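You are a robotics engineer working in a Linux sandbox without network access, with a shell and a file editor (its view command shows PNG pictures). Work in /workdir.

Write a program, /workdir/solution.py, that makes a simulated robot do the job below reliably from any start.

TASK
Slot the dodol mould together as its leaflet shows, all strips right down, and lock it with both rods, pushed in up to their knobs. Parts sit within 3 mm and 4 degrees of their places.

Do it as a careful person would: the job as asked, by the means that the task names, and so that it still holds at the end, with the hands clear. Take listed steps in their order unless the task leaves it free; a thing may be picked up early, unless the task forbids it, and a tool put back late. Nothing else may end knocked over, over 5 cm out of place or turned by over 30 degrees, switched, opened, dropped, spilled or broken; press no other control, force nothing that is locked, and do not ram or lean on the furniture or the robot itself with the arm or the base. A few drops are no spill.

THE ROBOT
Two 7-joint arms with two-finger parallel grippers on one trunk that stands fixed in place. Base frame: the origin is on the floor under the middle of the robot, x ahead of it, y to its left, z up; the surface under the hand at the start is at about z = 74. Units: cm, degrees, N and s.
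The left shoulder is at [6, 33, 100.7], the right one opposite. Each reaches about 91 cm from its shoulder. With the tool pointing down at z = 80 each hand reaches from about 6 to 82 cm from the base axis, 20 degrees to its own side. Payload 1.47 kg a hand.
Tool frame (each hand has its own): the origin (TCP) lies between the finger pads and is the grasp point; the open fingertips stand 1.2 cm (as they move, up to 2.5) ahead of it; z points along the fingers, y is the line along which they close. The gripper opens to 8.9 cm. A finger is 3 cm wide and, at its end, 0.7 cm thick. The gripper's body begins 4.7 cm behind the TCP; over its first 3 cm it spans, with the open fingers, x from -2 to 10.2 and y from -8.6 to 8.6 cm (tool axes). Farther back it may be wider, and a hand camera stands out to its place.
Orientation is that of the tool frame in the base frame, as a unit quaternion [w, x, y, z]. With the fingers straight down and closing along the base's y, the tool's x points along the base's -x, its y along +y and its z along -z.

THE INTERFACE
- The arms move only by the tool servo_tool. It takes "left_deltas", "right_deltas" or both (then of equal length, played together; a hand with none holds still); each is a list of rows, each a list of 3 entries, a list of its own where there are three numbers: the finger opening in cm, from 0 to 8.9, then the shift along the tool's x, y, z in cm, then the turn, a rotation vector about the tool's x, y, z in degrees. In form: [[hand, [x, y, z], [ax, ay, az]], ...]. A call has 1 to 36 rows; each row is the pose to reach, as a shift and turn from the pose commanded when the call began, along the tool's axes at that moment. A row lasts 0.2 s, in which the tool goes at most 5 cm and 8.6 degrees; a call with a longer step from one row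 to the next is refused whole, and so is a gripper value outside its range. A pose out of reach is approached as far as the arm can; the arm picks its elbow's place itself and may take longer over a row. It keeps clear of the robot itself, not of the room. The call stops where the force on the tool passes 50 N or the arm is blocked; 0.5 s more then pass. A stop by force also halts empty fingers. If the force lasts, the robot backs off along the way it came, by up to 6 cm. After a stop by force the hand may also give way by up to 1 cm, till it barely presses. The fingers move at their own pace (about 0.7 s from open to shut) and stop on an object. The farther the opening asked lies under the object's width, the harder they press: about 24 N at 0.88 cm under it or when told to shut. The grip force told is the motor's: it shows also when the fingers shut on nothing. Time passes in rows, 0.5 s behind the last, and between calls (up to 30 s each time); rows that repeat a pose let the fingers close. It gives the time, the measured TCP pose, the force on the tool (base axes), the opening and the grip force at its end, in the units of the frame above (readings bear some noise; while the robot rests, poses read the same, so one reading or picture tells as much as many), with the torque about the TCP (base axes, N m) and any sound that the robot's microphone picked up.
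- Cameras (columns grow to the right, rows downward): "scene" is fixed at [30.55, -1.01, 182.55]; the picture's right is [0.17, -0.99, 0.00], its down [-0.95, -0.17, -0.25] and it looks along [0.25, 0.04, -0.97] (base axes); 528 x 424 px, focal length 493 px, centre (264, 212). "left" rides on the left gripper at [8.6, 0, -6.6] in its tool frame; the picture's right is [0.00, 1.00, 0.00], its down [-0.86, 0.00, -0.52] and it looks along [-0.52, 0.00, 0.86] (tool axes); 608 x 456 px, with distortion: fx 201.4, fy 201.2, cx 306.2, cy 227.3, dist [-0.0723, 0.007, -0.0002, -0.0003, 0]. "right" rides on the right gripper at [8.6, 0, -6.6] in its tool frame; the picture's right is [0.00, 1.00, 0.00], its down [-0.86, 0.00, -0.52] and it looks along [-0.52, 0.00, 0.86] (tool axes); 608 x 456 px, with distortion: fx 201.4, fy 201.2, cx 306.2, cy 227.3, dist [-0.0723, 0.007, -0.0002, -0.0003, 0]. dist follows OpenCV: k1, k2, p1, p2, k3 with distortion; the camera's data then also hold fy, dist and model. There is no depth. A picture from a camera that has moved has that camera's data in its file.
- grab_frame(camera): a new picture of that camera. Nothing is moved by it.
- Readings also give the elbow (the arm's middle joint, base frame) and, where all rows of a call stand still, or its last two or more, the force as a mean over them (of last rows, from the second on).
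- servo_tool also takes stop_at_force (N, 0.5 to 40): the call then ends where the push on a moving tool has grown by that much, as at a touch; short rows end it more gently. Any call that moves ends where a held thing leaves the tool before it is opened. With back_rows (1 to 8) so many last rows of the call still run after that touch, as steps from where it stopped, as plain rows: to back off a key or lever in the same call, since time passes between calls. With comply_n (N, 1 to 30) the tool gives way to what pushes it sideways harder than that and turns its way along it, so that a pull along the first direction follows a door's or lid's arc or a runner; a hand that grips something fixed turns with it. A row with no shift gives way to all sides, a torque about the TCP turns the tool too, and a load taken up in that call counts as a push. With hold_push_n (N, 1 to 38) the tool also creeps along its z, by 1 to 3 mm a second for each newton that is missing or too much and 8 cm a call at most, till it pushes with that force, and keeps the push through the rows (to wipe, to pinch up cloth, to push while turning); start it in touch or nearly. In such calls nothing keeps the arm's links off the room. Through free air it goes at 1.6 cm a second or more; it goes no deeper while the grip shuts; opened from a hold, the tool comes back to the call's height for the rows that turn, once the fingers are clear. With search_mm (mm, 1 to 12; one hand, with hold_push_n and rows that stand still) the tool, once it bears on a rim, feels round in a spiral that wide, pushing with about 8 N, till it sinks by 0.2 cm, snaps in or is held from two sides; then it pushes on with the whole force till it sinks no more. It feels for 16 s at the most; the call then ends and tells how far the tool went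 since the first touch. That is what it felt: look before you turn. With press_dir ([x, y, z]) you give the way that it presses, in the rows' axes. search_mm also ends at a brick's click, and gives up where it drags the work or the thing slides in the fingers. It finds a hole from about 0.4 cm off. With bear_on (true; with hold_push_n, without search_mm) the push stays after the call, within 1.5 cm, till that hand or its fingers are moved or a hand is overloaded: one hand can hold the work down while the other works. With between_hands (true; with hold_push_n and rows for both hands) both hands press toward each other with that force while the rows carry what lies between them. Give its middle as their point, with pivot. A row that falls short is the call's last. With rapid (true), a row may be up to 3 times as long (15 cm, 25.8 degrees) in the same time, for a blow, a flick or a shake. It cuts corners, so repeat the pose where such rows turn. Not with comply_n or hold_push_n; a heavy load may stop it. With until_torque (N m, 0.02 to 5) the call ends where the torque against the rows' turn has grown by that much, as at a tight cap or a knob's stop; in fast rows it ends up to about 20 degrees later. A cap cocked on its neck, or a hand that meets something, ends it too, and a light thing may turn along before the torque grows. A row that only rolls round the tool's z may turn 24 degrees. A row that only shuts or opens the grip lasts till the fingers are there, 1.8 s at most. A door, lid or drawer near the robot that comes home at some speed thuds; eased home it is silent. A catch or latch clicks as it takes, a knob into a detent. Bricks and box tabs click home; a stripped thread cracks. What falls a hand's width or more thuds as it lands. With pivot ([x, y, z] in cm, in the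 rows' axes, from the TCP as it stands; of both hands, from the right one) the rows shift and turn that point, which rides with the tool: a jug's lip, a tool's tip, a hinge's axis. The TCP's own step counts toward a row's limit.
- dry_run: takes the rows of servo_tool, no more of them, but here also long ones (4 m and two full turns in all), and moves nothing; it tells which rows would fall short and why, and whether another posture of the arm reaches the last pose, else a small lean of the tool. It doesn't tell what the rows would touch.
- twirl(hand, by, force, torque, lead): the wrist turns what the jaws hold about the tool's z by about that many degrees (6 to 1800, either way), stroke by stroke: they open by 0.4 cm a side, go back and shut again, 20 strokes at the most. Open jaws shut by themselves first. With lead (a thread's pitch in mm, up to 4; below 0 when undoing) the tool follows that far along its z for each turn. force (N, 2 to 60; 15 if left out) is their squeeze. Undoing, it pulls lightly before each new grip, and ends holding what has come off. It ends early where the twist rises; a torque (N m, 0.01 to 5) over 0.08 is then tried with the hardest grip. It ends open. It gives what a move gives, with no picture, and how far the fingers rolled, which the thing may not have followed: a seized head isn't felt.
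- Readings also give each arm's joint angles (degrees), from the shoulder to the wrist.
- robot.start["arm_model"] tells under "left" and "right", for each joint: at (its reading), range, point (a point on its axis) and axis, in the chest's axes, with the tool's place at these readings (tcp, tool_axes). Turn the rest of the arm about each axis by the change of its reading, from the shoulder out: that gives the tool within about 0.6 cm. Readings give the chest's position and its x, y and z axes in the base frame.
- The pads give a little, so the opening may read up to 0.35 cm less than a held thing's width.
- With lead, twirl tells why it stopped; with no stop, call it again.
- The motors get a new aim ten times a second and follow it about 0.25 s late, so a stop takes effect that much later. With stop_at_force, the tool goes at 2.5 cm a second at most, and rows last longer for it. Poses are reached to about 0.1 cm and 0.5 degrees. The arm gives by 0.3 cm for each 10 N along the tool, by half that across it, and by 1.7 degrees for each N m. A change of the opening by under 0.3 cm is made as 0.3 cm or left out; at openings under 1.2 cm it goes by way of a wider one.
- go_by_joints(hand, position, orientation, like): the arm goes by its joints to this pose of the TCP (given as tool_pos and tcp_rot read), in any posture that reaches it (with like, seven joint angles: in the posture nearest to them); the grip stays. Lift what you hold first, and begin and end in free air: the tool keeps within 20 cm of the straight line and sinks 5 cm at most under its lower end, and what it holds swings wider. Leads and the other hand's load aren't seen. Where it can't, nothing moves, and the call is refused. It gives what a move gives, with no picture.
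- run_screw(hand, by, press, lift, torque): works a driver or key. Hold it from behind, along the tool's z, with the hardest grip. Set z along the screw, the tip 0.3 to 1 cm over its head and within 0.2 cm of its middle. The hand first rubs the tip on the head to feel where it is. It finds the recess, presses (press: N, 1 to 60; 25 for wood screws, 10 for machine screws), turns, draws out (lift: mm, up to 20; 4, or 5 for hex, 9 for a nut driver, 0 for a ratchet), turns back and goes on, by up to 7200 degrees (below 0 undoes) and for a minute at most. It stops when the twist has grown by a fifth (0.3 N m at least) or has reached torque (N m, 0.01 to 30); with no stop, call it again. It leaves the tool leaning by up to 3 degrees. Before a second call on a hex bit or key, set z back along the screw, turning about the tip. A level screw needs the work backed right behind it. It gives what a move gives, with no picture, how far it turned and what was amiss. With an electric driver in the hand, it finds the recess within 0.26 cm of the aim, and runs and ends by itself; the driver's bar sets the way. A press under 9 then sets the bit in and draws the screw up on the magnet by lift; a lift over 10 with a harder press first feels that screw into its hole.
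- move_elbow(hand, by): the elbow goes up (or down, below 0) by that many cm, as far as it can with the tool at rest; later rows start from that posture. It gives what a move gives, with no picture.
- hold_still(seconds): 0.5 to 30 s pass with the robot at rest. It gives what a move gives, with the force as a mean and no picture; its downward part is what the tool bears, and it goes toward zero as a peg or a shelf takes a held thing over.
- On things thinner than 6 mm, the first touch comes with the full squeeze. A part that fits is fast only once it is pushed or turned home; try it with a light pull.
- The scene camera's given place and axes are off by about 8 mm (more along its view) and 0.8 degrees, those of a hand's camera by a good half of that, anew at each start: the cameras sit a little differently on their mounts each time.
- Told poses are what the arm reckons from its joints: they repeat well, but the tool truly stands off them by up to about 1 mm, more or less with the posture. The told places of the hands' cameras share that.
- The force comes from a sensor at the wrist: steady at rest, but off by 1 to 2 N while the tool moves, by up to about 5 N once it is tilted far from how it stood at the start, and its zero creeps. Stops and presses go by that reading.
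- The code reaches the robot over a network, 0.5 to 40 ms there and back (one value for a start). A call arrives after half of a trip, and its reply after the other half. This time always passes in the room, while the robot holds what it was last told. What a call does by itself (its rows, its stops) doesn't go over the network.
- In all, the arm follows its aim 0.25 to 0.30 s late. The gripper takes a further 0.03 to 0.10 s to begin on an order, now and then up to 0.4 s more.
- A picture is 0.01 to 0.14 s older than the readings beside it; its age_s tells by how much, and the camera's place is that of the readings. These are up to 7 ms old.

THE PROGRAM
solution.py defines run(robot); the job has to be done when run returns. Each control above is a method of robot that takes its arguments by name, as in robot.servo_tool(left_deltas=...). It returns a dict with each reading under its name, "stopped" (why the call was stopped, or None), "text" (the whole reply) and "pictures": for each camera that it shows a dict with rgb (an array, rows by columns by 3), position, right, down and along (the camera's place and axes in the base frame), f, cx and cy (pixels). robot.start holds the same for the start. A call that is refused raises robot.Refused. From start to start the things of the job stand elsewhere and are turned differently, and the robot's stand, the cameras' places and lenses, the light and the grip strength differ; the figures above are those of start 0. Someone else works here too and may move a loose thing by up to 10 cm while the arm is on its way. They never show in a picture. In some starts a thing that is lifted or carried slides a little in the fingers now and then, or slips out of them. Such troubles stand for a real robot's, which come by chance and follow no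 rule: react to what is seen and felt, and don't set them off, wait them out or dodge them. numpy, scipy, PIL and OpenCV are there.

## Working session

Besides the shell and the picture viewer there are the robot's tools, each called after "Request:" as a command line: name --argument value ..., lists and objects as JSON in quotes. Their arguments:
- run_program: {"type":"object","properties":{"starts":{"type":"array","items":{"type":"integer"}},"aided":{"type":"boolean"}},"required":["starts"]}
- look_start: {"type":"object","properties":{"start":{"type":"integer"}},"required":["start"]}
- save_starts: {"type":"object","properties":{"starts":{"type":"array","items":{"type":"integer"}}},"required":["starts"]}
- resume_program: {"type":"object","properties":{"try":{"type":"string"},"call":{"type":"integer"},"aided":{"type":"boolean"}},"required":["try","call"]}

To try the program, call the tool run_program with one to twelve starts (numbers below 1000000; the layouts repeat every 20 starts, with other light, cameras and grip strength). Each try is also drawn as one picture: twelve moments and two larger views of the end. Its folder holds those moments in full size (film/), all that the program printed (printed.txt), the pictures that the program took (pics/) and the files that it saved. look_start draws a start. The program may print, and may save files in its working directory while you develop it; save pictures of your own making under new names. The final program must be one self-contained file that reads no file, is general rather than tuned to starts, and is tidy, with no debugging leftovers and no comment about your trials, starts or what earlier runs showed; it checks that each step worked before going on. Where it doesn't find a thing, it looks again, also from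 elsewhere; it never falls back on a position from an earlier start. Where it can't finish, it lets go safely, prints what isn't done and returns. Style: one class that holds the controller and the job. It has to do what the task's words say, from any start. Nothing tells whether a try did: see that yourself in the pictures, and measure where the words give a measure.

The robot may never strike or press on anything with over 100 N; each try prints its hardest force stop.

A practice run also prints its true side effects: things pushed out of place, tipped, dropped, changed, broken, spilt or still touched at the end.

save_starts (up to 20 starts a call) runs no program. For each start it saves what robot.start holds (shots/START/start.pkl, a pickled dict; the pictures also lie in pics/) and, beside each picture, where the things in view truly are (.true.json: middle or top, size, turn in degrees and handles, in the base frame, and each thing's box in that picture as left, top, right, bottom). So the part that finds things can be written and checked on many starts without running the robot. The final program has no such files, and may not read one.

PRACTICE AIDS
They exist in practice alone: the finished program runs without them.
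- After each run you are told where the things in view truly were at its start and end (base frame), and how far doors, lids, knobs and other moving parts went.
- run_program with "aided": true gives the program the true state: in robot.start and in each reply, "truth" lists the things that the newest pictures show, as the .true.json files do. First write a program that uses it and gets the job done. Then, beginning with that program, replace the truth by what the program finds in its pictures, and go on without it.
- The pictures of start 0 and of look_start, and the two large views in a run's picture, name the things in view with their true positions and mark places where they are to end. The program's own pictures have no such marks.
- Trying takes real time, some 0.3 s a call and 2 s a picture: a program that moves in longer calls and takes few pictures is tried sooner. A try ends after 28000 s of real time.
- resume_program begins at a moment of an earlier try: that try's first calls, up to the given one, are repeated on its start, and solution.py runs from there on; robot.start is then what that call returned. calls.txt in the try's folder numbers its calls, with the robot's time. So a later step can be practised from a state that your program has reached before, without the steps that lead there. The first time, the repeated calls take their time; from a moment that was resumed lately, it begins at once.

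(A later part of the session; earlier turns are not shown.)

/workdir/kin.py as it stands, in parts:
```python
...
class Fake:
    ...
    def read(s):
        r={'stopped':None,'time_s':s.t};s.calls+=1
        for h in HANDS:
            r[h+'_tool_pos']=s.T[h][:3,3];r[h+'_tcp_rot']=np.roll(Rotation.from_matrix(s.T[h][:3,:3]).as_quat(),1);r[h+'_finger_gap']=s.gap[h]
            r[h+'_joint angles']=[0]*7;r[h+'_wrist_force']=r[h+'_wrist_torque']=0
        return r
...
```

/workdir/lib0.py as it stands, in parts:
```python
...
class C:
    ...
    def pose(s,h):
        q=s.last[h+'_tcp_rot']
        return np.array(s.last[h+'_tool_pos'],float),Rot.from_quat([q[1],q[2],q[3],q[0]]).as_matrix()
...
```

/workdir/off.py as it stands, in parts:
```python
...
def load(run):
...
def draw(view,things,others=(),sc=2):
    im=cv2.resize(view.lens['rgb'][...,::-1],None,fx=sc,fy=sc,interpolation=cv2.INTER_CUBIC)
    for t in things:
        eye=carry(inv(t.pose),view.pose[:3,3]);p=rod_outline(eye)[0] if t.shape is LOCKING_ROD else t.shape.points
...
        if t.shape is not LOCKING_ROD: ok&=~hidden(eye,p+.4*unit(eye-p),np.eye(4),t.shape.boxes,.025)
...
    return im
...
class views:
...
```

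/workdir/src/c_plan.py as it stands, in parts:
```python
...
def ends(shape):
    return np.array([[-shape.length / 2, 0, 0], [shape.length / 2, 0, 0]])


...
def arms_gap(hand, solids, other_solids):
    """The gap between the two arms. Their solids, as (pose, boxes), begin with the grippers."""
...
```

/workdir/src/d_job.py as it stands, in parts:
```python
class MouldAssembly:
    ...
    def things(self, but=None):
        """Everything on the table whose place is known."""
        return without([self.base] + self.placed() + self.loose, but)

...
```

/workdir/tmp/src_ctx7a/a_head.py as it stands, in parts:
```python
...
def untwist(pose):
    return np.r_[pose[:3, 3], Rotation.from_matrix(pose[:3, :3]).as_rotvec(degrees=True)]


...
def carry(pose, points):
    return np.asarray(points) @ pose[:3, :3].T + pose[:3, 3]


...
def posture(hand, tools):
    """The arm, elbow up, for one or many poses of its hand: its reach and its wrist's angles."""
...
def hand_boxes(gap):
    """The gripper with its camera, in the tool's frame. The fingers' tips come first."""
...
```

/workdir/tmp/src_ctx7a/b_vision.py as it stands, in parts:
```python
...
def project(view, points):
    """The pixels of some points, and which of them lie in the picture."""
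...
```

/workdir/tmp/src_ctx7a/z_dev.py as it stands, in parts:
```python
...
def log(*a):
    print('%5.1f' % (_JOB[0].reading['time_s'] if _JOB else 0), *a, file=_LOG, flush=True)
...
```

View /workdir/tmp/a.png

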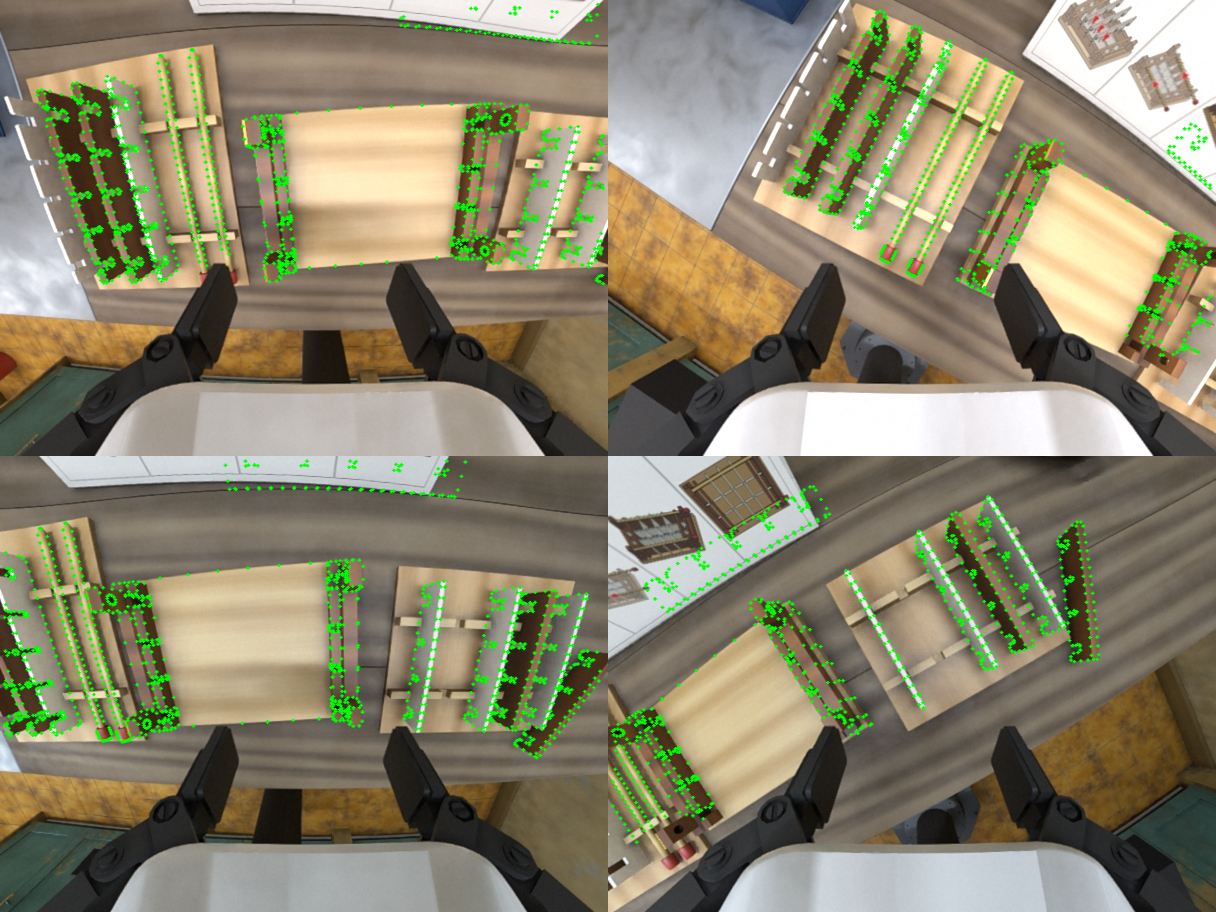

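```bash
cd /workdir && n=$(grep -n 'does not go in' runs/035_start90/log.txt | cut -d: -f1); sed -n $((n-48)),$((n+45))p runs/035_start90/log.txt | grep -v -E 'pic |view |survey' | cut -c1-150
```

```text
771.4    KNOB offset -1.7999999999999998 -3.626886636018752 0.6439022968040744
771.4    sight 143 0.74 0.96 [ 0.13  0.03  0.48 -0.   -1.18 -0.38]
771.4    line up [ 0.18 -0.03  0.38 -0.06 -1.24 -0.29]
777.7    base 484 0.59 [ 0.01  0.01  0.01 -0.11 -0.    0.07]
777.7    KNOB offset -1.7999999999999998 -5.53333341081937 0.5738635170896357
777.7    KNOB offset -1.5999999999999996 -3.144803285598754 0.6028353110503468
777.7    sight 144 0.72 0.97 [ 0.09  0.02  0.16  0.   -0.66  0.08]
777.7    line up [ 0.06  0.06  0.24 -0.05 -0.94 -0.03]
784.1    base 488 0.61 [ 0.01  0.01  0.01 -0.11  0.02  0.01]
784.1    KNOB offset -1.7999999999999998 -5.864583422740299 0.4624761131628516
784.1    sight 138 0.72 0.97 [-0.19 -0.    0.27  0.   -1.74  0.13]
784.1    line up [-0.22  0.08  0.26 -0.19 -1.87  0.23]
790.1    base 481 0.55 [-0.02 -0.05  0.05 -0.08 -0.03 -0.05]
790.1    KNOB offset -1.7999999999999998 -5.0099586943785335 0.5444923157171634
790.1    KNOB offset -1.5999999999999996 -4.469986299673714 0.4789917395227779
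790.1    KNOB offset -1.5999999999999996 -4.231950680414833 0.4723728821832549
790.1    sight 142 0.75 0.97 [-0.01  0.03  0.24  0.   -0.81 -0.02]
790.1    line up [ 0.05  0.05  0.16 -0.02 -0.8   0.1 ]
796.6    astray right [-1.83  0.03 -0.25 -0.1  -0.29  0.14] stopped in row 6 (right hand): the force on the tool changed by as much as was asked; the 
796.6    advanced 0 1.83 [0.4, 0.6, 0.6] [-0.07, -0.04, -0.06]
799.0    astray right [-2.37 -0.06 -0.29 -0.05  0.21 -0.01] stopped in row 4 (right hand): the force on the tool changed by as much as was asked; the 
799.0    advanced 0.57 2.36 [0.6, 0.5, 0.5] [-0.05, -0.03, -0.06]
801.3    astray right [-2.18  0.04 -0.21 -0.15 -0.11 -0.06] stopped in row 4 (right hand): the force on the tool changed by as much as was asked; the 
801.3    advanced -0.57 2.18 [0.8, 0.7, 0.5] [-0.04, -0.06, -0.08]
802.2    astray right [ 0.23 -0.02  0.07  0.17  0.16  0.12] None [1.2, 2.6, 1.1] 1.45
803.8    astray right [-1.86 -0.05 -0.24  0.35  0.02 -0.04] stopped in row 5 (right hand): the force on the tool changed by as much as was asked; the 
803.8    advanced 0 1.86 [-0.2, -0.4, 0.1] [0.03, -0.02, -0.01]
804.8    astray right [ 0.22  0.02  0.06 -0.23  0.27 -0.07] None [-0.1, 3.0, 1.3] 1.45
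806.4    astray right [-1.77  0.04 -0.2  -0.23 -0.08  0.15] stopped in row 6 (right hand): the force on the tool changed by as much as was asked; the 
806.4    advanced 0 1.76 [-0.5, 0.5, 0.9] [0.04, -0.02, -0.01]
806.4 SETBACK the rod does not go in
811.1 UNTHREAD 24.74247668402684 [ 0.02 -0.02 -0.04 -0.03 -0.65  0.26]
835.9    astray right [-0.09  0.19  0.03  0.21 -0.14 -0.26] None [-0.2, 0.0, 0.1] 1.45
846.1 UNWIND left [90.1, 31.7, -60.1, 112.7, -0.3, 38.0, 67.3]
852.7    unwound [-7.3, 5.3, -9.3, 108.6, 1.0, 66.2, -17.2]
857.5    astray left [ 0.18 -0.16  0.11 -0.08 -0.05 -0.27] None [0.4, -0.2, 0.3] 8.83
861.6    base 323 0.66 [ 0.12  0.14 -0.02  0.05 -0.03  0.06]
861.6    KNOB offset 1.200000000000001 0.5752716511487947 0.6721686077284024
861.6    KNOB offset 0.8000000000000007 2.657345175743102 0.5129997199728621
861.6    sight 160 0.70 0.98 [-0.04 -0.1   0.12  0.   -0.68 -0.06]
869.5    base 351 0.70 [ 0.02 -0.02 -0.   -0.01 -0.02  0.02]
869.5    sight 163 0.70 0.98 [ 0.02 -0.05  0.13 -0.   -0.51  0.01]
869.5    line up [ 0.03 -0.05  0.14 -0.23 -0.6   0.14]
876.1    base 348 0.72 [-0.01  0.02 -0.03  0.01 -0.03 -0.01]
876.1    KNOB offset -3.5999999999999996 -10.66666708389918 0.4715204147049464
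876.1    KNOB offset 2.200000000000001 -4.392523715893427 0.6718572193465144
876.1    sight 163 0.70 0.98 [0.01 0.03 0.01 0.   0.14 0.02]
876.1    line up [ 0.03 -0.12 -0.04 -0.09  0.31 -0.25]
883.0    astray left [-0.03  0.02 -0.23  0.11  0.11  0.  ] None [-0.2, 0.1, 0.7] 8.83
905.1    advanced 0 0.00 [-0.5, -0.4, 0.3] [0.0, -0.01, 0.0]
913.7    base 480 0.52 [-0.1  -0.01 -0.04 -0.08  0.05 -0.01]
```

```bash
cd /workdir && cat off.py; ls runs | tr '\n' ' '; du -sh runs; df -h . | tail -1
```

```text
# offline helpers
import pickle,time,sys,glob
exec(''.join(open(f).read() for f in sorted(glob.glob('/workdir/src/[a-c]_*.py'))))
np.set_printoptions(precision=2,suppress=True,linewidth=180)
NM={'mould base':BASE,'long mould wall':LONG_WALL,'long divider':LONG_DIVIDER,'short mould wall':SHORT_WALL,'short divider':SHORT_DIVIDER,'locking rod':LOCKING_ROD}
log=lambda *a:None;DEBUG=KNOBLOG=log
def toolof(r,h):
    T=shift(*r[h+'_tool_pos']);T[:3,:3]=Rotation.from_quat(np.roll(r[h+'_tcp_rot'],-1)).as_matrix();return T
def thing(t):
    s=NM[t['name']];c=list(t['centre']);yaw=t['yaw']
    if s is BASE: c[2]=74;yaw+=90
    if s is LOCKING_ROD: yaw+=180
    return Record(shape=s,pose=shift(*c)@turn(z=yaw)@turn(x=t['tilt']),tilt=t['tilt'])
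def load(run):
    L=pickle.load(open(f'/workdir/runs/{run}/log.pkl','rb'));V=[];T={}
    for v in L:
        p=dict(v['pic']);p['rgb']=cv2.imdecode(p['rgb'],1);h=v['hand'];r=v['last']
        hands=[(toolof(r,k),hand_boxes(r[k+'_finger_gap'])[:-1 if k==h else None],.5) for k in HANDS]
        w=make_view(p,h,np.eye(4),hands);w.tag=v['tag'];V.append(w)
        for t in v['truth']:
            if t['name'] in NM:T[tuple(t['centre'])]=t
    return V,[thing(t) for t in T.values()]
def draw(view,things,others=(),sc=2):
    im=cv2.resize(view.lens['rgb'][...,::-1],None,fx=sc,fy=sc,interpolation=cv2.INTER_CUBIC)
    for t in things:
        eye=carry(inv(t.pose),view.pose[:3,3]);p=rod_outline(eye)[0] if t.shape is LOCKING_ROD else t.shape.points
        ok=visible(view, carry(t.pose,p),[o for o in list(things)+list(others) if o is not t])
        if t.shape is not LOCKING_ROD: ok&=~hidden(eye,p+.4*unit(eye-p),np.eye(4),t.shape.boxes,.025)
        for u in project(view, carry(t.pose,p[ok]))[0]:cv2.circle(im,tuple(int(a) for a in (u*sc+(sc-1)/2)*8),9,(0,255,0),-1,cv2.LINE_AA,3)
    return im
SH={s.name:s for s in NM.values()}
class views:
    def __init__(self,run): self.L=pickle.load(open(glob.glob(f'/workdir/runs/{run}*')[0]+'/views.pkl','rb'));self.c={}
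    def __len__(self): return len(self.L)
    def __getitem__(self,i):
        if i not in self.c:
            if len(self.c)>20: self.c={}
            v=self.L[i];p=dict(v['pic']);p['rgb']=cv2.imdecode(p['rgb'],1);w=make_view(p,v['hand'],v['mount'],v['hands']);w.d=v
            if v['plate'] is not None:sort_colours(w,v['plate'])
            w.things=[Record(shape=SH[n],pose=P) for n,P in v['things'] if n in SH];w.held=[Record(shape=SH[n],pose=P) for n,P in v['held'].values()];self.c[i]=w
        return self.c[i]
002_start5 003_start5 004_start7 005_start7 006_start0 006_start11 006_start13 006_start17 007_start13 008_start13 009_start11 009_start17 010_start13 011_start0 012_start11 013_start16 014_start16 015_start16 015_start5 016_start5 017_start20 017_start24 017_start28 017_start31 018_start20 018_start21 018_start30 018_start31 018_start33 018_start37 019_start40 019_start42 019_start43 019_start45 019_start46 019_start47 019_start49 019_start50 020_start40 021_start40 022_start41 022_start44 022_start48 022_start51 022_start52 022_start54 022_start55 022_start56 022_start58 022_start59 023_start52 024_start41 024_start42 024_start45 024_start46 025_start40 025_start43 025_start44 025_start47 025_start48 025_start53 026_start47 027_start44 028_start43 029_start40 030_start60 030_start64 030_start70 030_start71 030_start73 031_start70 032_start70 033_start70 034_start61 034_start67 035_start80 035_start84 035_start88 035_start90 035_start91 035_start93 7.5G	runs
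/dev/vda        252G  9.0G   73G  12% /
```

```bash
cd /workdir && n=$(grep -n 'does not go in' runs/035_start90/log.txt | cut -d: -f1); sed -n $((n-110)),$((n-46))p runs/035_start90/log.txt | grep -v -E 'view |survey|KNOB' | cut -c1-130; sed -n $((n+45)),$((n+70))p runs/035_start90/log.txt | grep -v -E 'pic |view |survey|KNOB' | cut -c1-130
```

```text
655.3   pic 109 right call 325
655.3    base 299 0.55 [-0.01 -0.01 -0.07 -0.04 -0.01  0.  ]
655.3    sight 75 0.86 0.85 [ 0.01 -0.   -0.04  0.06 -0.15 -0.02]
655.3    line up [-0.02 -0.03 -0.09  0.13  0.15  0.21]
660.3    lowered -0.03 [0.2, 0.3, 2.3] [-0.05, 0.12, 0.0]
664.1   pic 110 left call 331
664.1   pic 111 right call 332
664.1    base 345 0.58 [ 0.02  0.05 -0.09 -0.08 -0.    0.09]
664.1    misfit 90 0.88 1.00 [ 0.03 -0.02 -0.02  0.03  0.07  0.03]
664.1 PICK rod [64.21 27.02 75.56] left [  3.5   0.    1.7 180.    0.    0. ] 1.6
669.4   pic 112 left call 334
669.4    relocate rod 81 0.73 0.98 [-0.08 -0.02 -0.02 -0.   -0.06 -0.14]
675.0    astray left [ 0.05  0.03 -0.89 -0.12 -0.27 -0.05] stopped in row 20 (left hand): the force on the tool changed by as much
675.0   pic 113 left call 337
675.0    relocate rod 130 0.74 0.89 [ 0.   -0.01  0.02 -0.   -0.08 -0.01]
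675.0    grip miss [-0.05 -0.02  0.16  0.12  0.35  0.06] True [67.66 27.12 77.45]
677.4    shut 0.76 [-0.6, -0.3, 0.1] [0.04, -0.1, 0.0]
678.6    lifted 0.76 [0.0, 0.3, 0.0] [0.0, 0.2, 0.5]
678.6 HANDOVER left [56.    1.56 92.    0.    0.   60.  ] [-14.34   0.     1.35 179.01  -0.    18.82]
682.6    astray right [ 0.2  -0.01 -0.11 -0.11  0.   -0.23] None [-0.2, 0.1, 0.0] 8.88
694.5   pic 114 right call 345
703.8   pic 115 right call 348
703.8   pic 116 left call 349
703.8    sight 148 0.66 0.93 [ 0.12  0.04 -0.06  0.    0.79 -0.67]
709.7   pic 117 right call 352
709.7    relocate rod 191 0.66 0.94 [ 0.01 -0.02 -0.02 -0.   -0.11  0.15]
709.7    grip miss [-0.01  0.1  -0.05 -0.03 -0.1  -0.13] False [ 48.52 -10.58  93.35]
712.1    shut 1.47 [0.4, -0.4, 0.1] [-0.03, -0.03, -0.02]
714.8    handed 1.47 [0.0, 0.3, 0.0] [-0.06, 0.01, -0.02]
723.5   pic 118 left call 359
726.6    astray left [-0.18  0.04 -0.08 -0.09  0.18  0.21] None [-0.1, -0.2, 0.3] 8.83
726.6   pic 119 left call 361
726.6   pic 120 right call 362
726.6    base 331 0.66 [ 0.18  0.02 -0.04  0.06 -0.03 -0.11]
726.6    sight 158 0.71 0.99 [-0.   -0.02  0.18  0.   -0.38  0.17]
732.4   pic 121 left call 365
734.8   pic 122 left call 367
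734.8   pic 123 right call 368
734.8    base 348 0.71 [-0.03 -0.03 -0.05 -0.01 -0.02  0.03]
734.8    sight 162 0.71 0.99 [ 0.02 -0.02  0.02 -0.   -0.28  0.04]
734.8    line up [ 0.07 -0.02 -0.03  0.33 -0.45 -0.13]
764.8    advanced 0 -0.05 [-0.1, 0.1, 0.3] [-0.02, -0.01, -0.02]
769.3   pic 124 left call 381
771.4   pic 125 left call 383
771.4   pic 126 right call 384
771.4    base 456 0.55 [-0.09 -0.03  0.03 -0.16 -0.03 -0.14]
771.4    sight 143 0.74 0.96 [ 0.13  0.03  0.48 -0.   -1.18 -0.38]
771.4    line up [ 0.18 -0.03  0.38 -0.06 -1.24 -0.29]
913.7    sight 146 0.78 0.93 [ 0.2   0.13  0.12  0.   -0.07  0.24]
913.7    line up [ 0.24 -0.03  0.01 -0.02  0.14  0.08]
919.1    advanced 0 0.20 [-0.9, -2.7, 0.4] [-0.02, 0.03, 0.04]
921.4    astray right [-0.68  0.09 -0.13 -0.04 -0.21  0.17] stopped in row 3 (right hand): the force on the tool changed by as muc
921.4    advanced 0 0.55 [-0.1, -0.1, 0.0] [-0.03, -0.02, -0.02]
925.1    base 355 0.58 [ 0.08  0.06 -0.06 -0.14  0.01  0.15]
925.1    misfit 120 0.82 0.99 [ 0.06  0.08 -0.08  0.06  0.08 -0.05]
925.1 PICK rod [64.42 23.27 75.66] left [  3.5   0.    1.7 180.    0.    0. ] 1.6
925.1 UNWIND left [83.2, 27.3, -43.7, 117.5, -49.2, 27.2, 103.5]
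930.4    astray left [-0.21  0.03  0.08  0.34  0.11 -0.23] None [-0.2, 0.0, 0.0] 8.83
933.1    unwound [-7.9, 5.4, -8.6, 108.4, 0.8, 66.3, -16.7]
936.9    relocate rod 81 0.72 0.98 [-0.1   0.06 -0.03  0.   -0.07 -0.05]
942.7    astray left [ 0.02  0.11 -0.83 -0.13 -0.04  0.16] stopped in row 20 (left hand): the force on the tool changed by as much
942.7    relocate rod 130 0.71 0.90 [-0.02 -0.   -0.01 -0.   -0.04 -0.05]
942.7    grip miss [-0.04 -0.1   0.14  0.13  0.09 -0.12] True [67.82 23.37 77.5 ]
945.1    shut 0.76 [-0.1, 0.2, 0.3] [-0.03, -0.04, 0.0]
946.2    lifted 0.76 [0.0, 0.2, 0.1] [-0.2, 0.3, 0.7]
946.2 HANDOVER left [56.    1.56 92.    0.    0.   60.  ] [-14.34   0.     1.35 179.01  -0.    18.82]
```

```bash
cd /workdir && cat > t40.py <<'E'
# t40.py RUN idx..: zoomed overlays of held part, cropped round it
from off import *
V=views(sys.argv[1]);ims=[]
for i in map(int,sys.argv[2:]):
    v=V[i];t=v.held[0];print(i,v.hand,v.pose[:3,3],'t',v.d['time'])
    im=draw(v,v.held+v.things[:1],v.things[1:],sc=3);u=project(v,carry(t.pose,np.linspace(*ends(t.shape),9)));u=u[0][u[1]]*3
    c=((u.min(0)+u.max(0))/2).astype(int);x=np.clip(c[0]-400,0,1824-800);y=np.clip(c[1]-300,0,1368-600);ims.append(im[y:y+600,x:x+800])
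while len(ims)%2: ims.append(ims[0]*0)
cv2.imwrite('tmp/a.png',np.vstack([np.hstack(ims[i:i+2]) for i in range(0,len(ims),2)]))
E
python3 t40.py 035_start90 124 125 133 134
```

```text
124 left [72.51  5.61 91.04] t 769.3
125 left [66.25 -0.66 97.31] t 771.4
133 left [72.42  5.66 91.06] t 787.9
134 left [66.2  -0.72 97.3 ] t 790.1
```

View /workdir/tmp/a.png

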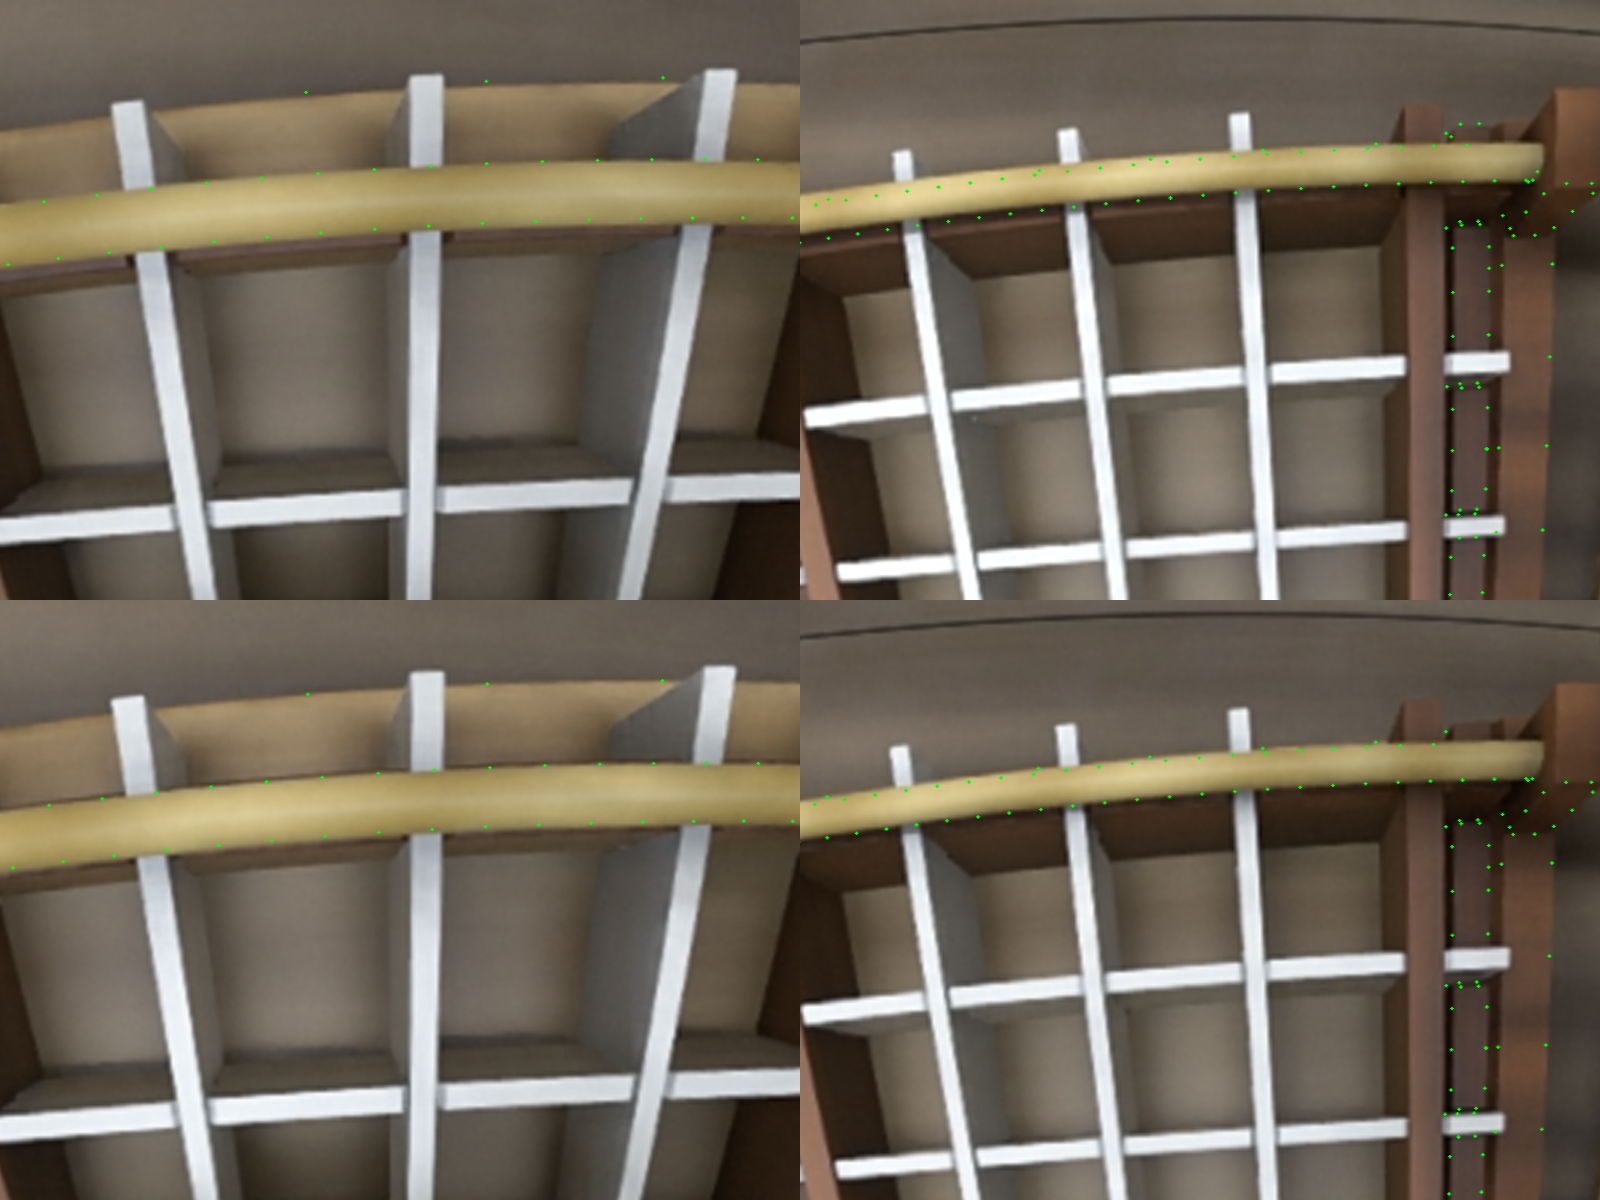

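```bash
cd /workdir && python3 - <<'E'
import glob,re,numpy as np
for f in sorted(glob.glob('runs/0[123]*/log.txt')):
    if f<'runs/019':continue
    L=open(f).read().splitlines();out=[];st=0
    for l in L:
        if 'advanced' in l:
            a=l.split();u=a[2:4] if not a[3].startswith('[') else ['0',a[2]]
            if st==0: st=1;out.append('|'+('D' if float(u[1])>1 else ''))
            elif float(u[1])>1: out.append('X')
            else: out.append('.')
        elif 'line up' in l and st:
            v=np.array(re.findall(r'-?\d+\.?\d*',l.split('[')[1]),float)
            out.append('(%.2f,%.2f;%.2f,%.2f)'%(v[1]+np.radians(v[5])*14,v[2]-np.radians(v[4])*14,v[1]-np.radians(v[5])*10,v[2]+np.radians(v[4])*10))
        elif 'misfit' in l or 'SETBACK' in l: st=0
    print(f[5:-8],''.join(out).replace('0.','.')[:200])
E
```

```text
019_start40 |(-.24,-.10;-.07,-.02).|(-.10,.02;-.07,.00).
019_start42 |(-.42,-.12;.06,.13)(.03,-.07;-.00,.00).|(-.06,-.10;.06,.09)(.12,-.08;.05,.03).
019_start43 |(-.32,-.11;.07,.11)(.10,.05;.03,.10).|(-.01,-.15;-.01,.09)(-.00,-.09;.00,.03).
019_start45 |(-.07,-.14;-.00,-.02).|(.04,-.13;-.03,.02).
019_start46 |(-.03,-.03;.08,-.01).|(-.11,.04;.01,-.01).
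019_start47 |(-.08,-.06;.06,.03).|(-.00,-.03;-.07,-.08).
019_start49 |(.08,-.03;-.08,-.03).|(.21,-.18;-.10,.09)(-.06,.02;-.01,-.03).
019_start50 |(-.15,-.08;-.05,-.01).|(.07,-.06;-.07,.10).
022_start41 |(.11,-.04;-.08,.06).|(.17,-.03;-.08,-.03)(.15,-.15;-.02,-.02).
022_start44 |(.32,1.78;-.06,-.02)(.19,.05;.05,-.05).|(-.06,-.08;-.08,-.03).
022_start48 |(-.11,.07;-.06,.09).|(.18,-.17;.02,.11)(-.14,.07;-.04,-.08).
022_start51 |(-.04,.02;-.04,.02).|(-.03,-.07;-.08,-.02).
022_start52 
022_start54 |(-.23,-.18;.02,.11)(-.05,.01;.05,.01).|(-.10,-.14;-.05,.07)(.16,.07;.05,.07).
022_start55 |(.04,-.04;-.07,-.02).|(-.04,-.09;-.09,-.00).
022_start56 |(-.06,-.13;.04,.11)(.15,.13;-.00,-.00).|(.01,.12;.06,.08)(-.03,.05;.06,-.02).
022_start58 |(.03,-.18;-.07,.14)(-.16,.06;-.09,.09).|(.24,.19;-.00,-.07)(.02,-.08;-.02,-.06).
022_start59 |(.01,-.15;.06,.12)(-.09,.05;-.05,.05).|(-.04,-.14;-.04,.08)(.07,-.14;.05,-.03).
023_start52 |(-.07,-.13;-.07,.04).|(.25,-.20;-.09,.16)(-.05,.08;-.02,-.02).
024_start41 |(.06,-.11;-.06,.03).|(.11,-.09;.01,.03).
024_start42 |(-.21,-.14;.06,.12)(-.05,.05;.02,.01).|(-.06,.13;.06,.04).
024_start45 |(.11,-.02;.04,.10).|(.00,-.33;-.02,-.07)(.02,-.19;.04,.10)(.00,-.09;.07,-.09).
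024_start46 |(.01,-.07;.03,.09).|(.03,.03;.07,.08).
025_start40 
025_start43 
025_start44 
025_start47 
025_start48 |(-.05,-.07;.07,.10).|(-.12,-.07;.07,-.02)(.09,-.14;.04,-.00).
025_start53 |(-.30,-.08;.06,.06)(.11,-.04;.07,.01).|(.32,-.12;-.09,.07)(-.08,.10;-.08,.08).
026_start47 |(-.10,-.09;.05,.04).|(.00,-.21;-.04,-.09).
027_start44 |(.21,.70;-.07,-.04)(-.12,.04;-.00,.04).|DXXXX|(.33,.38;-.08,.01)(-.10,.20;-.05,.03).
028_start43 |(-.10,-.06;.07,.01).|(-.07,-.02;-.07,.12).
029_start40 |(-.14,-.01;.08,-.05)(.13,-.15;.08,.04).|(.13,-.14;.01,.05)(.10,.03;.01,-.01).
030_start60 |(.01,-.03;.06,.02).|(.03,-.12;-.07,.12)(-.06,-.14;.04,-.05).
030_start64 |(-.12,-.08;-.07,.07).|(.00,-.18;-.09,.06)(.10,-.19;.03,.04)(.11,.06;.06,.08).
030_start70 |(-.19,-.21;-.05,.01)(-.00,.07;-.07,.00).|(-.25,.05;-.04,-.02)(-.03,-.01;-.05,-.03).
030_start71 |(-.24,-.03;.09,.09)(.26,.20;.07,-.00)(.06,-.00;.04,-.05)XXXX.|(.49,-.14;-.10,.11)(-.11,.01;-.08,.01).
030_start73 |(.16,.59;.04,-.03)(.02,.07;.04,.02).|(.01,-.05;.01,-.03).
031_start70 
032_start70 
033_start70 |(-.10,-.10;.01,.13)(.04,.10;-.05,-.03)XX.
034_start61 |(.06,.70;.01,-.02)(-.00,-.02;.04,.05).|(-.09,-.03;-.02,-.07).
034_start67 |(.09,-.14;.06,.01).|(.04,.12;.06,-.03).
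035_start80 |(-.02,-.13;-.09,.04).|(-.05,-.11;-.08,.08)(.03,-.11;.06,-.01).
035_start84 |(.04,-.10;.06,.07).|(.52,-.13;-.09,.12)(-.02,.03;-.02,-.06).
035_start88 |(-.07,.12;.07,.12).|(-.10,-.06;.06,.11).
035_start90 |(-.10,.68;.02,.16)(.05,.47;.07,.08)(.14,.72;.04,-.07)(.07,.36;.03,.02)XXXXX|(-.01,-.02;-.04,.03)..|(.09,-.04;-.05,.01).
035_start91 |(-.12,-.10;.09,.05)(.01,.12;-.04,.10).|(-.02,-.08;-.06,.02).
035_start93 |(.18,.51;-.06,-.04)(-.04,.14;-.01,.02).|(-.04,.04;.07,.02).
```

```bash
cd /workdir && python3 - <<'E'
import pickle
S=pickle.load(open('shots/8/start.pkl','rb'))
for h in ('left','right'):
    m=S['arm_model'][h];print(h,[j['range'] for j in m['joints']] if 'joints' in m else m)
E
python3 - <<'E'
import os;os.chdir('/workdir')
exec(open('off.py').read())
V=views('035_start88')
for i in range(len(V)):
    v=V.L[i]
    if 795<v['time']<870 or 1060<v['time']<1120:
        t=v['hands'][0][0];o=v['hands'][1][0];p=posture(v['hand'],t);print(i,v['time'],v['hand'],untwist(t)[:3],t[:3,2],'reach %.0f bend %.0f swing %.0f roll %.0f'%(p.reach,p.bend,p.swing,p.roll),p.wrist,p.elbow,'gap %.1f'%arms_gap(v['hand'],[(t,hand_boxes(8.9))],[(o,hand_boxes(1.5))]))
E
```

```text
left {'at': [28.43, -3.46, 2.51, 112.87, 0.09, 70.63, -149.16], 'range': [[-175.0, 175.0], [-116.0, 118.0], [-175.0, 175.0], [-3.0, 181.0], [-175.0, 175.0], [-95.0, 178.0], [-175.0, 175.0]], 'point': [[6.0, 33.0, 0.0], [6.0, 33.0, 0.0], [4.44, 33.84, 29.25], [8.94, 31.15, 29.56], [38.86, 13.23, 25.49], [38.86, 13.23, 25.49], [45.38, 9.34, 15.78]], 'axis': [[0.0, 0.0, -1.0], [0.4761, 0.8794, 0.0], [0.0531, -0.0287, -0.9982], [0.5141, 0.8578, 0.0026], [-0.8094, 0.4841, 0.3324], [0.5136, 0.858, 0.0011], [0.0, -0.0013, 1.0]], 'slides': [False, False, False, False, False, False, False], 'tcp': [45.38, 9.36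, 0.8], 'tool_axes': [[-1.0, 0.0012, 0.0], [0.0012, 1.0, 0.0013], [0.0, 0.0013, -1.0]]}
right {'at': [-60.55, -27.61, 46.61, 118.27, 19.71, 81.73, 159.49], 'range': [[-175.0, 175.0], [-116.0, 118.0], [-175.0, 175.0], [-3.0, 181.0], [-175.0, 175.0], [-95.0, 178.0], [-175.0, 175.0]], 'point': [[6.0, -33.0, 0.0], [6.0, -33.0, 0.0], [-0.68, -21.18, 25.96], [4.22, -22.08, 27.64], [37.9, -31.72, 30.08], [37.9, -31.72, 30.08], [45.06, -34.4, 20.41]], 'axis': [[0.0, 0.0, 1.0], [0.8708, 0.4917, 0.0], [-0.2279, 0.4035, 0.8861], [0.2816, 0.8985, -0.3367], [0.9288, -0.3433, -0.1394], [0.3463, 0.9381, -0.0029], [0.0033, -0.0044, -1.0]], 'slides': [False, False, False, False, False, False, False], 'tcp': [45.11, -34.46, 5.43], 'tool_axes': [[-1.0, -0.0044, -0.0033], [-0.0044, 1.0, -0.0044], [0.0033, -0.0044, -1.0]]}
140 802.7 left [ 57.57 -21.67  87.73] [ 0.48 -0.13 -0.87] reach 59 bend 39 swing 27 roll 54 [ 43.53 -11.63 106.97] [ 21.94  14.05 117.28] gap 10.5
141 805.8 left [ 46.09 -25.38  85.93] [ 0.7   0.   -0.71] reach 56 bend 49 swing 58 roll 103 [ 29.9  -18.03 104.69] [ 16.19  11.25 118.34] gap 9.2
142 805.8 right [ 64.59 -45.78  83.55] [-0.05  0.59 -0.81] reach 59 bend 81 swing 32 roll 129 [ 59.59 -56.92 106.32] [ 28.97 -43.25 116.68] gap 9.2
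143 855.3 left [65.1  10.3  91.54] [ 0.26  0.   -0.97] reach 52 bend 44 swing 8 roll 28 [ 52.19  13.8  113.65] [ 21.6   26.52 125.25] gap 38.2
144 858.7 left [57.86  0.2  90.  ] [ 0.43  0.25 -0.87] reach 51 bend 51 swing 37 roll 94 [ 43.79   0.8  111.67] [ 19.09  21.85 125.04] gap 23.4
145 864.6 left [ 57.45 -18.1   85.41] [ 0.71  0.   -0.7 ] reach 56 bend 39 swing 62 roll 99 [ 40.74 -10.68 103.67] [ 20.91  14.25 118.42] gap 13.9
146 866.8 left [ 46.18 -25.52  86.2 ] [ 0.71 -0.   -0.71] reach 57 bend 49 swing 58 roll 103 [ 29.92 -18.09 104.86] [ 16.18  11.26 118.35] gap 9.2
147 866.8 right [ 64.47 -46.04  83.8 ] [-0.04  0.59 -0.81] reach 59 bend 81 swing 32 roll 129 [ 59.43 -57.2  106.56] [ 28.85 -43.35 116.8 ] gap 9.2
164 1065.2 left [ 47.02 -20.18  86.16] [ 0.71  0.   -0.7 ] reach 53 bend 44 swing 63 roll 108 [ 31.12 -12.96 105.21] [ 16.22  14.31 121.54] gap 11.8
165 1065.2 right [ 64.41 -44.83  84.27] [-0. -0. -1.] reach 53 bend 54 swing -0 roll 105 [ 56.99 -43.25 108.97] [ 25.42 -36.91 122.96] gap 11.8
166 1084.1 left [ 41.98 -25.45  87.33] [ 0.71  0.   -0.71] reach 55 bend 52 swing 57 roll 106 [ 25.96 -18.15 106.25] [ 14.23  11.91 120.08] gap 7.9
167 1087.0 left [ 56.3  -24.32  85.05] [ 0.49 -0.13 -0.86] reach 60 bend 39 swing 29 roll 57 [ 42.49 -14.12 104.37] [ 22.01  12.33 114.99] gap 6.3
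168 1087.0 right [ 64.45 -44.91  81.28] [-0. -0. -1.] reach 52 bend 50 swing -0 roll 105 [ 57.03 -43.32 105.98] [ 26.42 -37.13 122.01] gap 7.6
```

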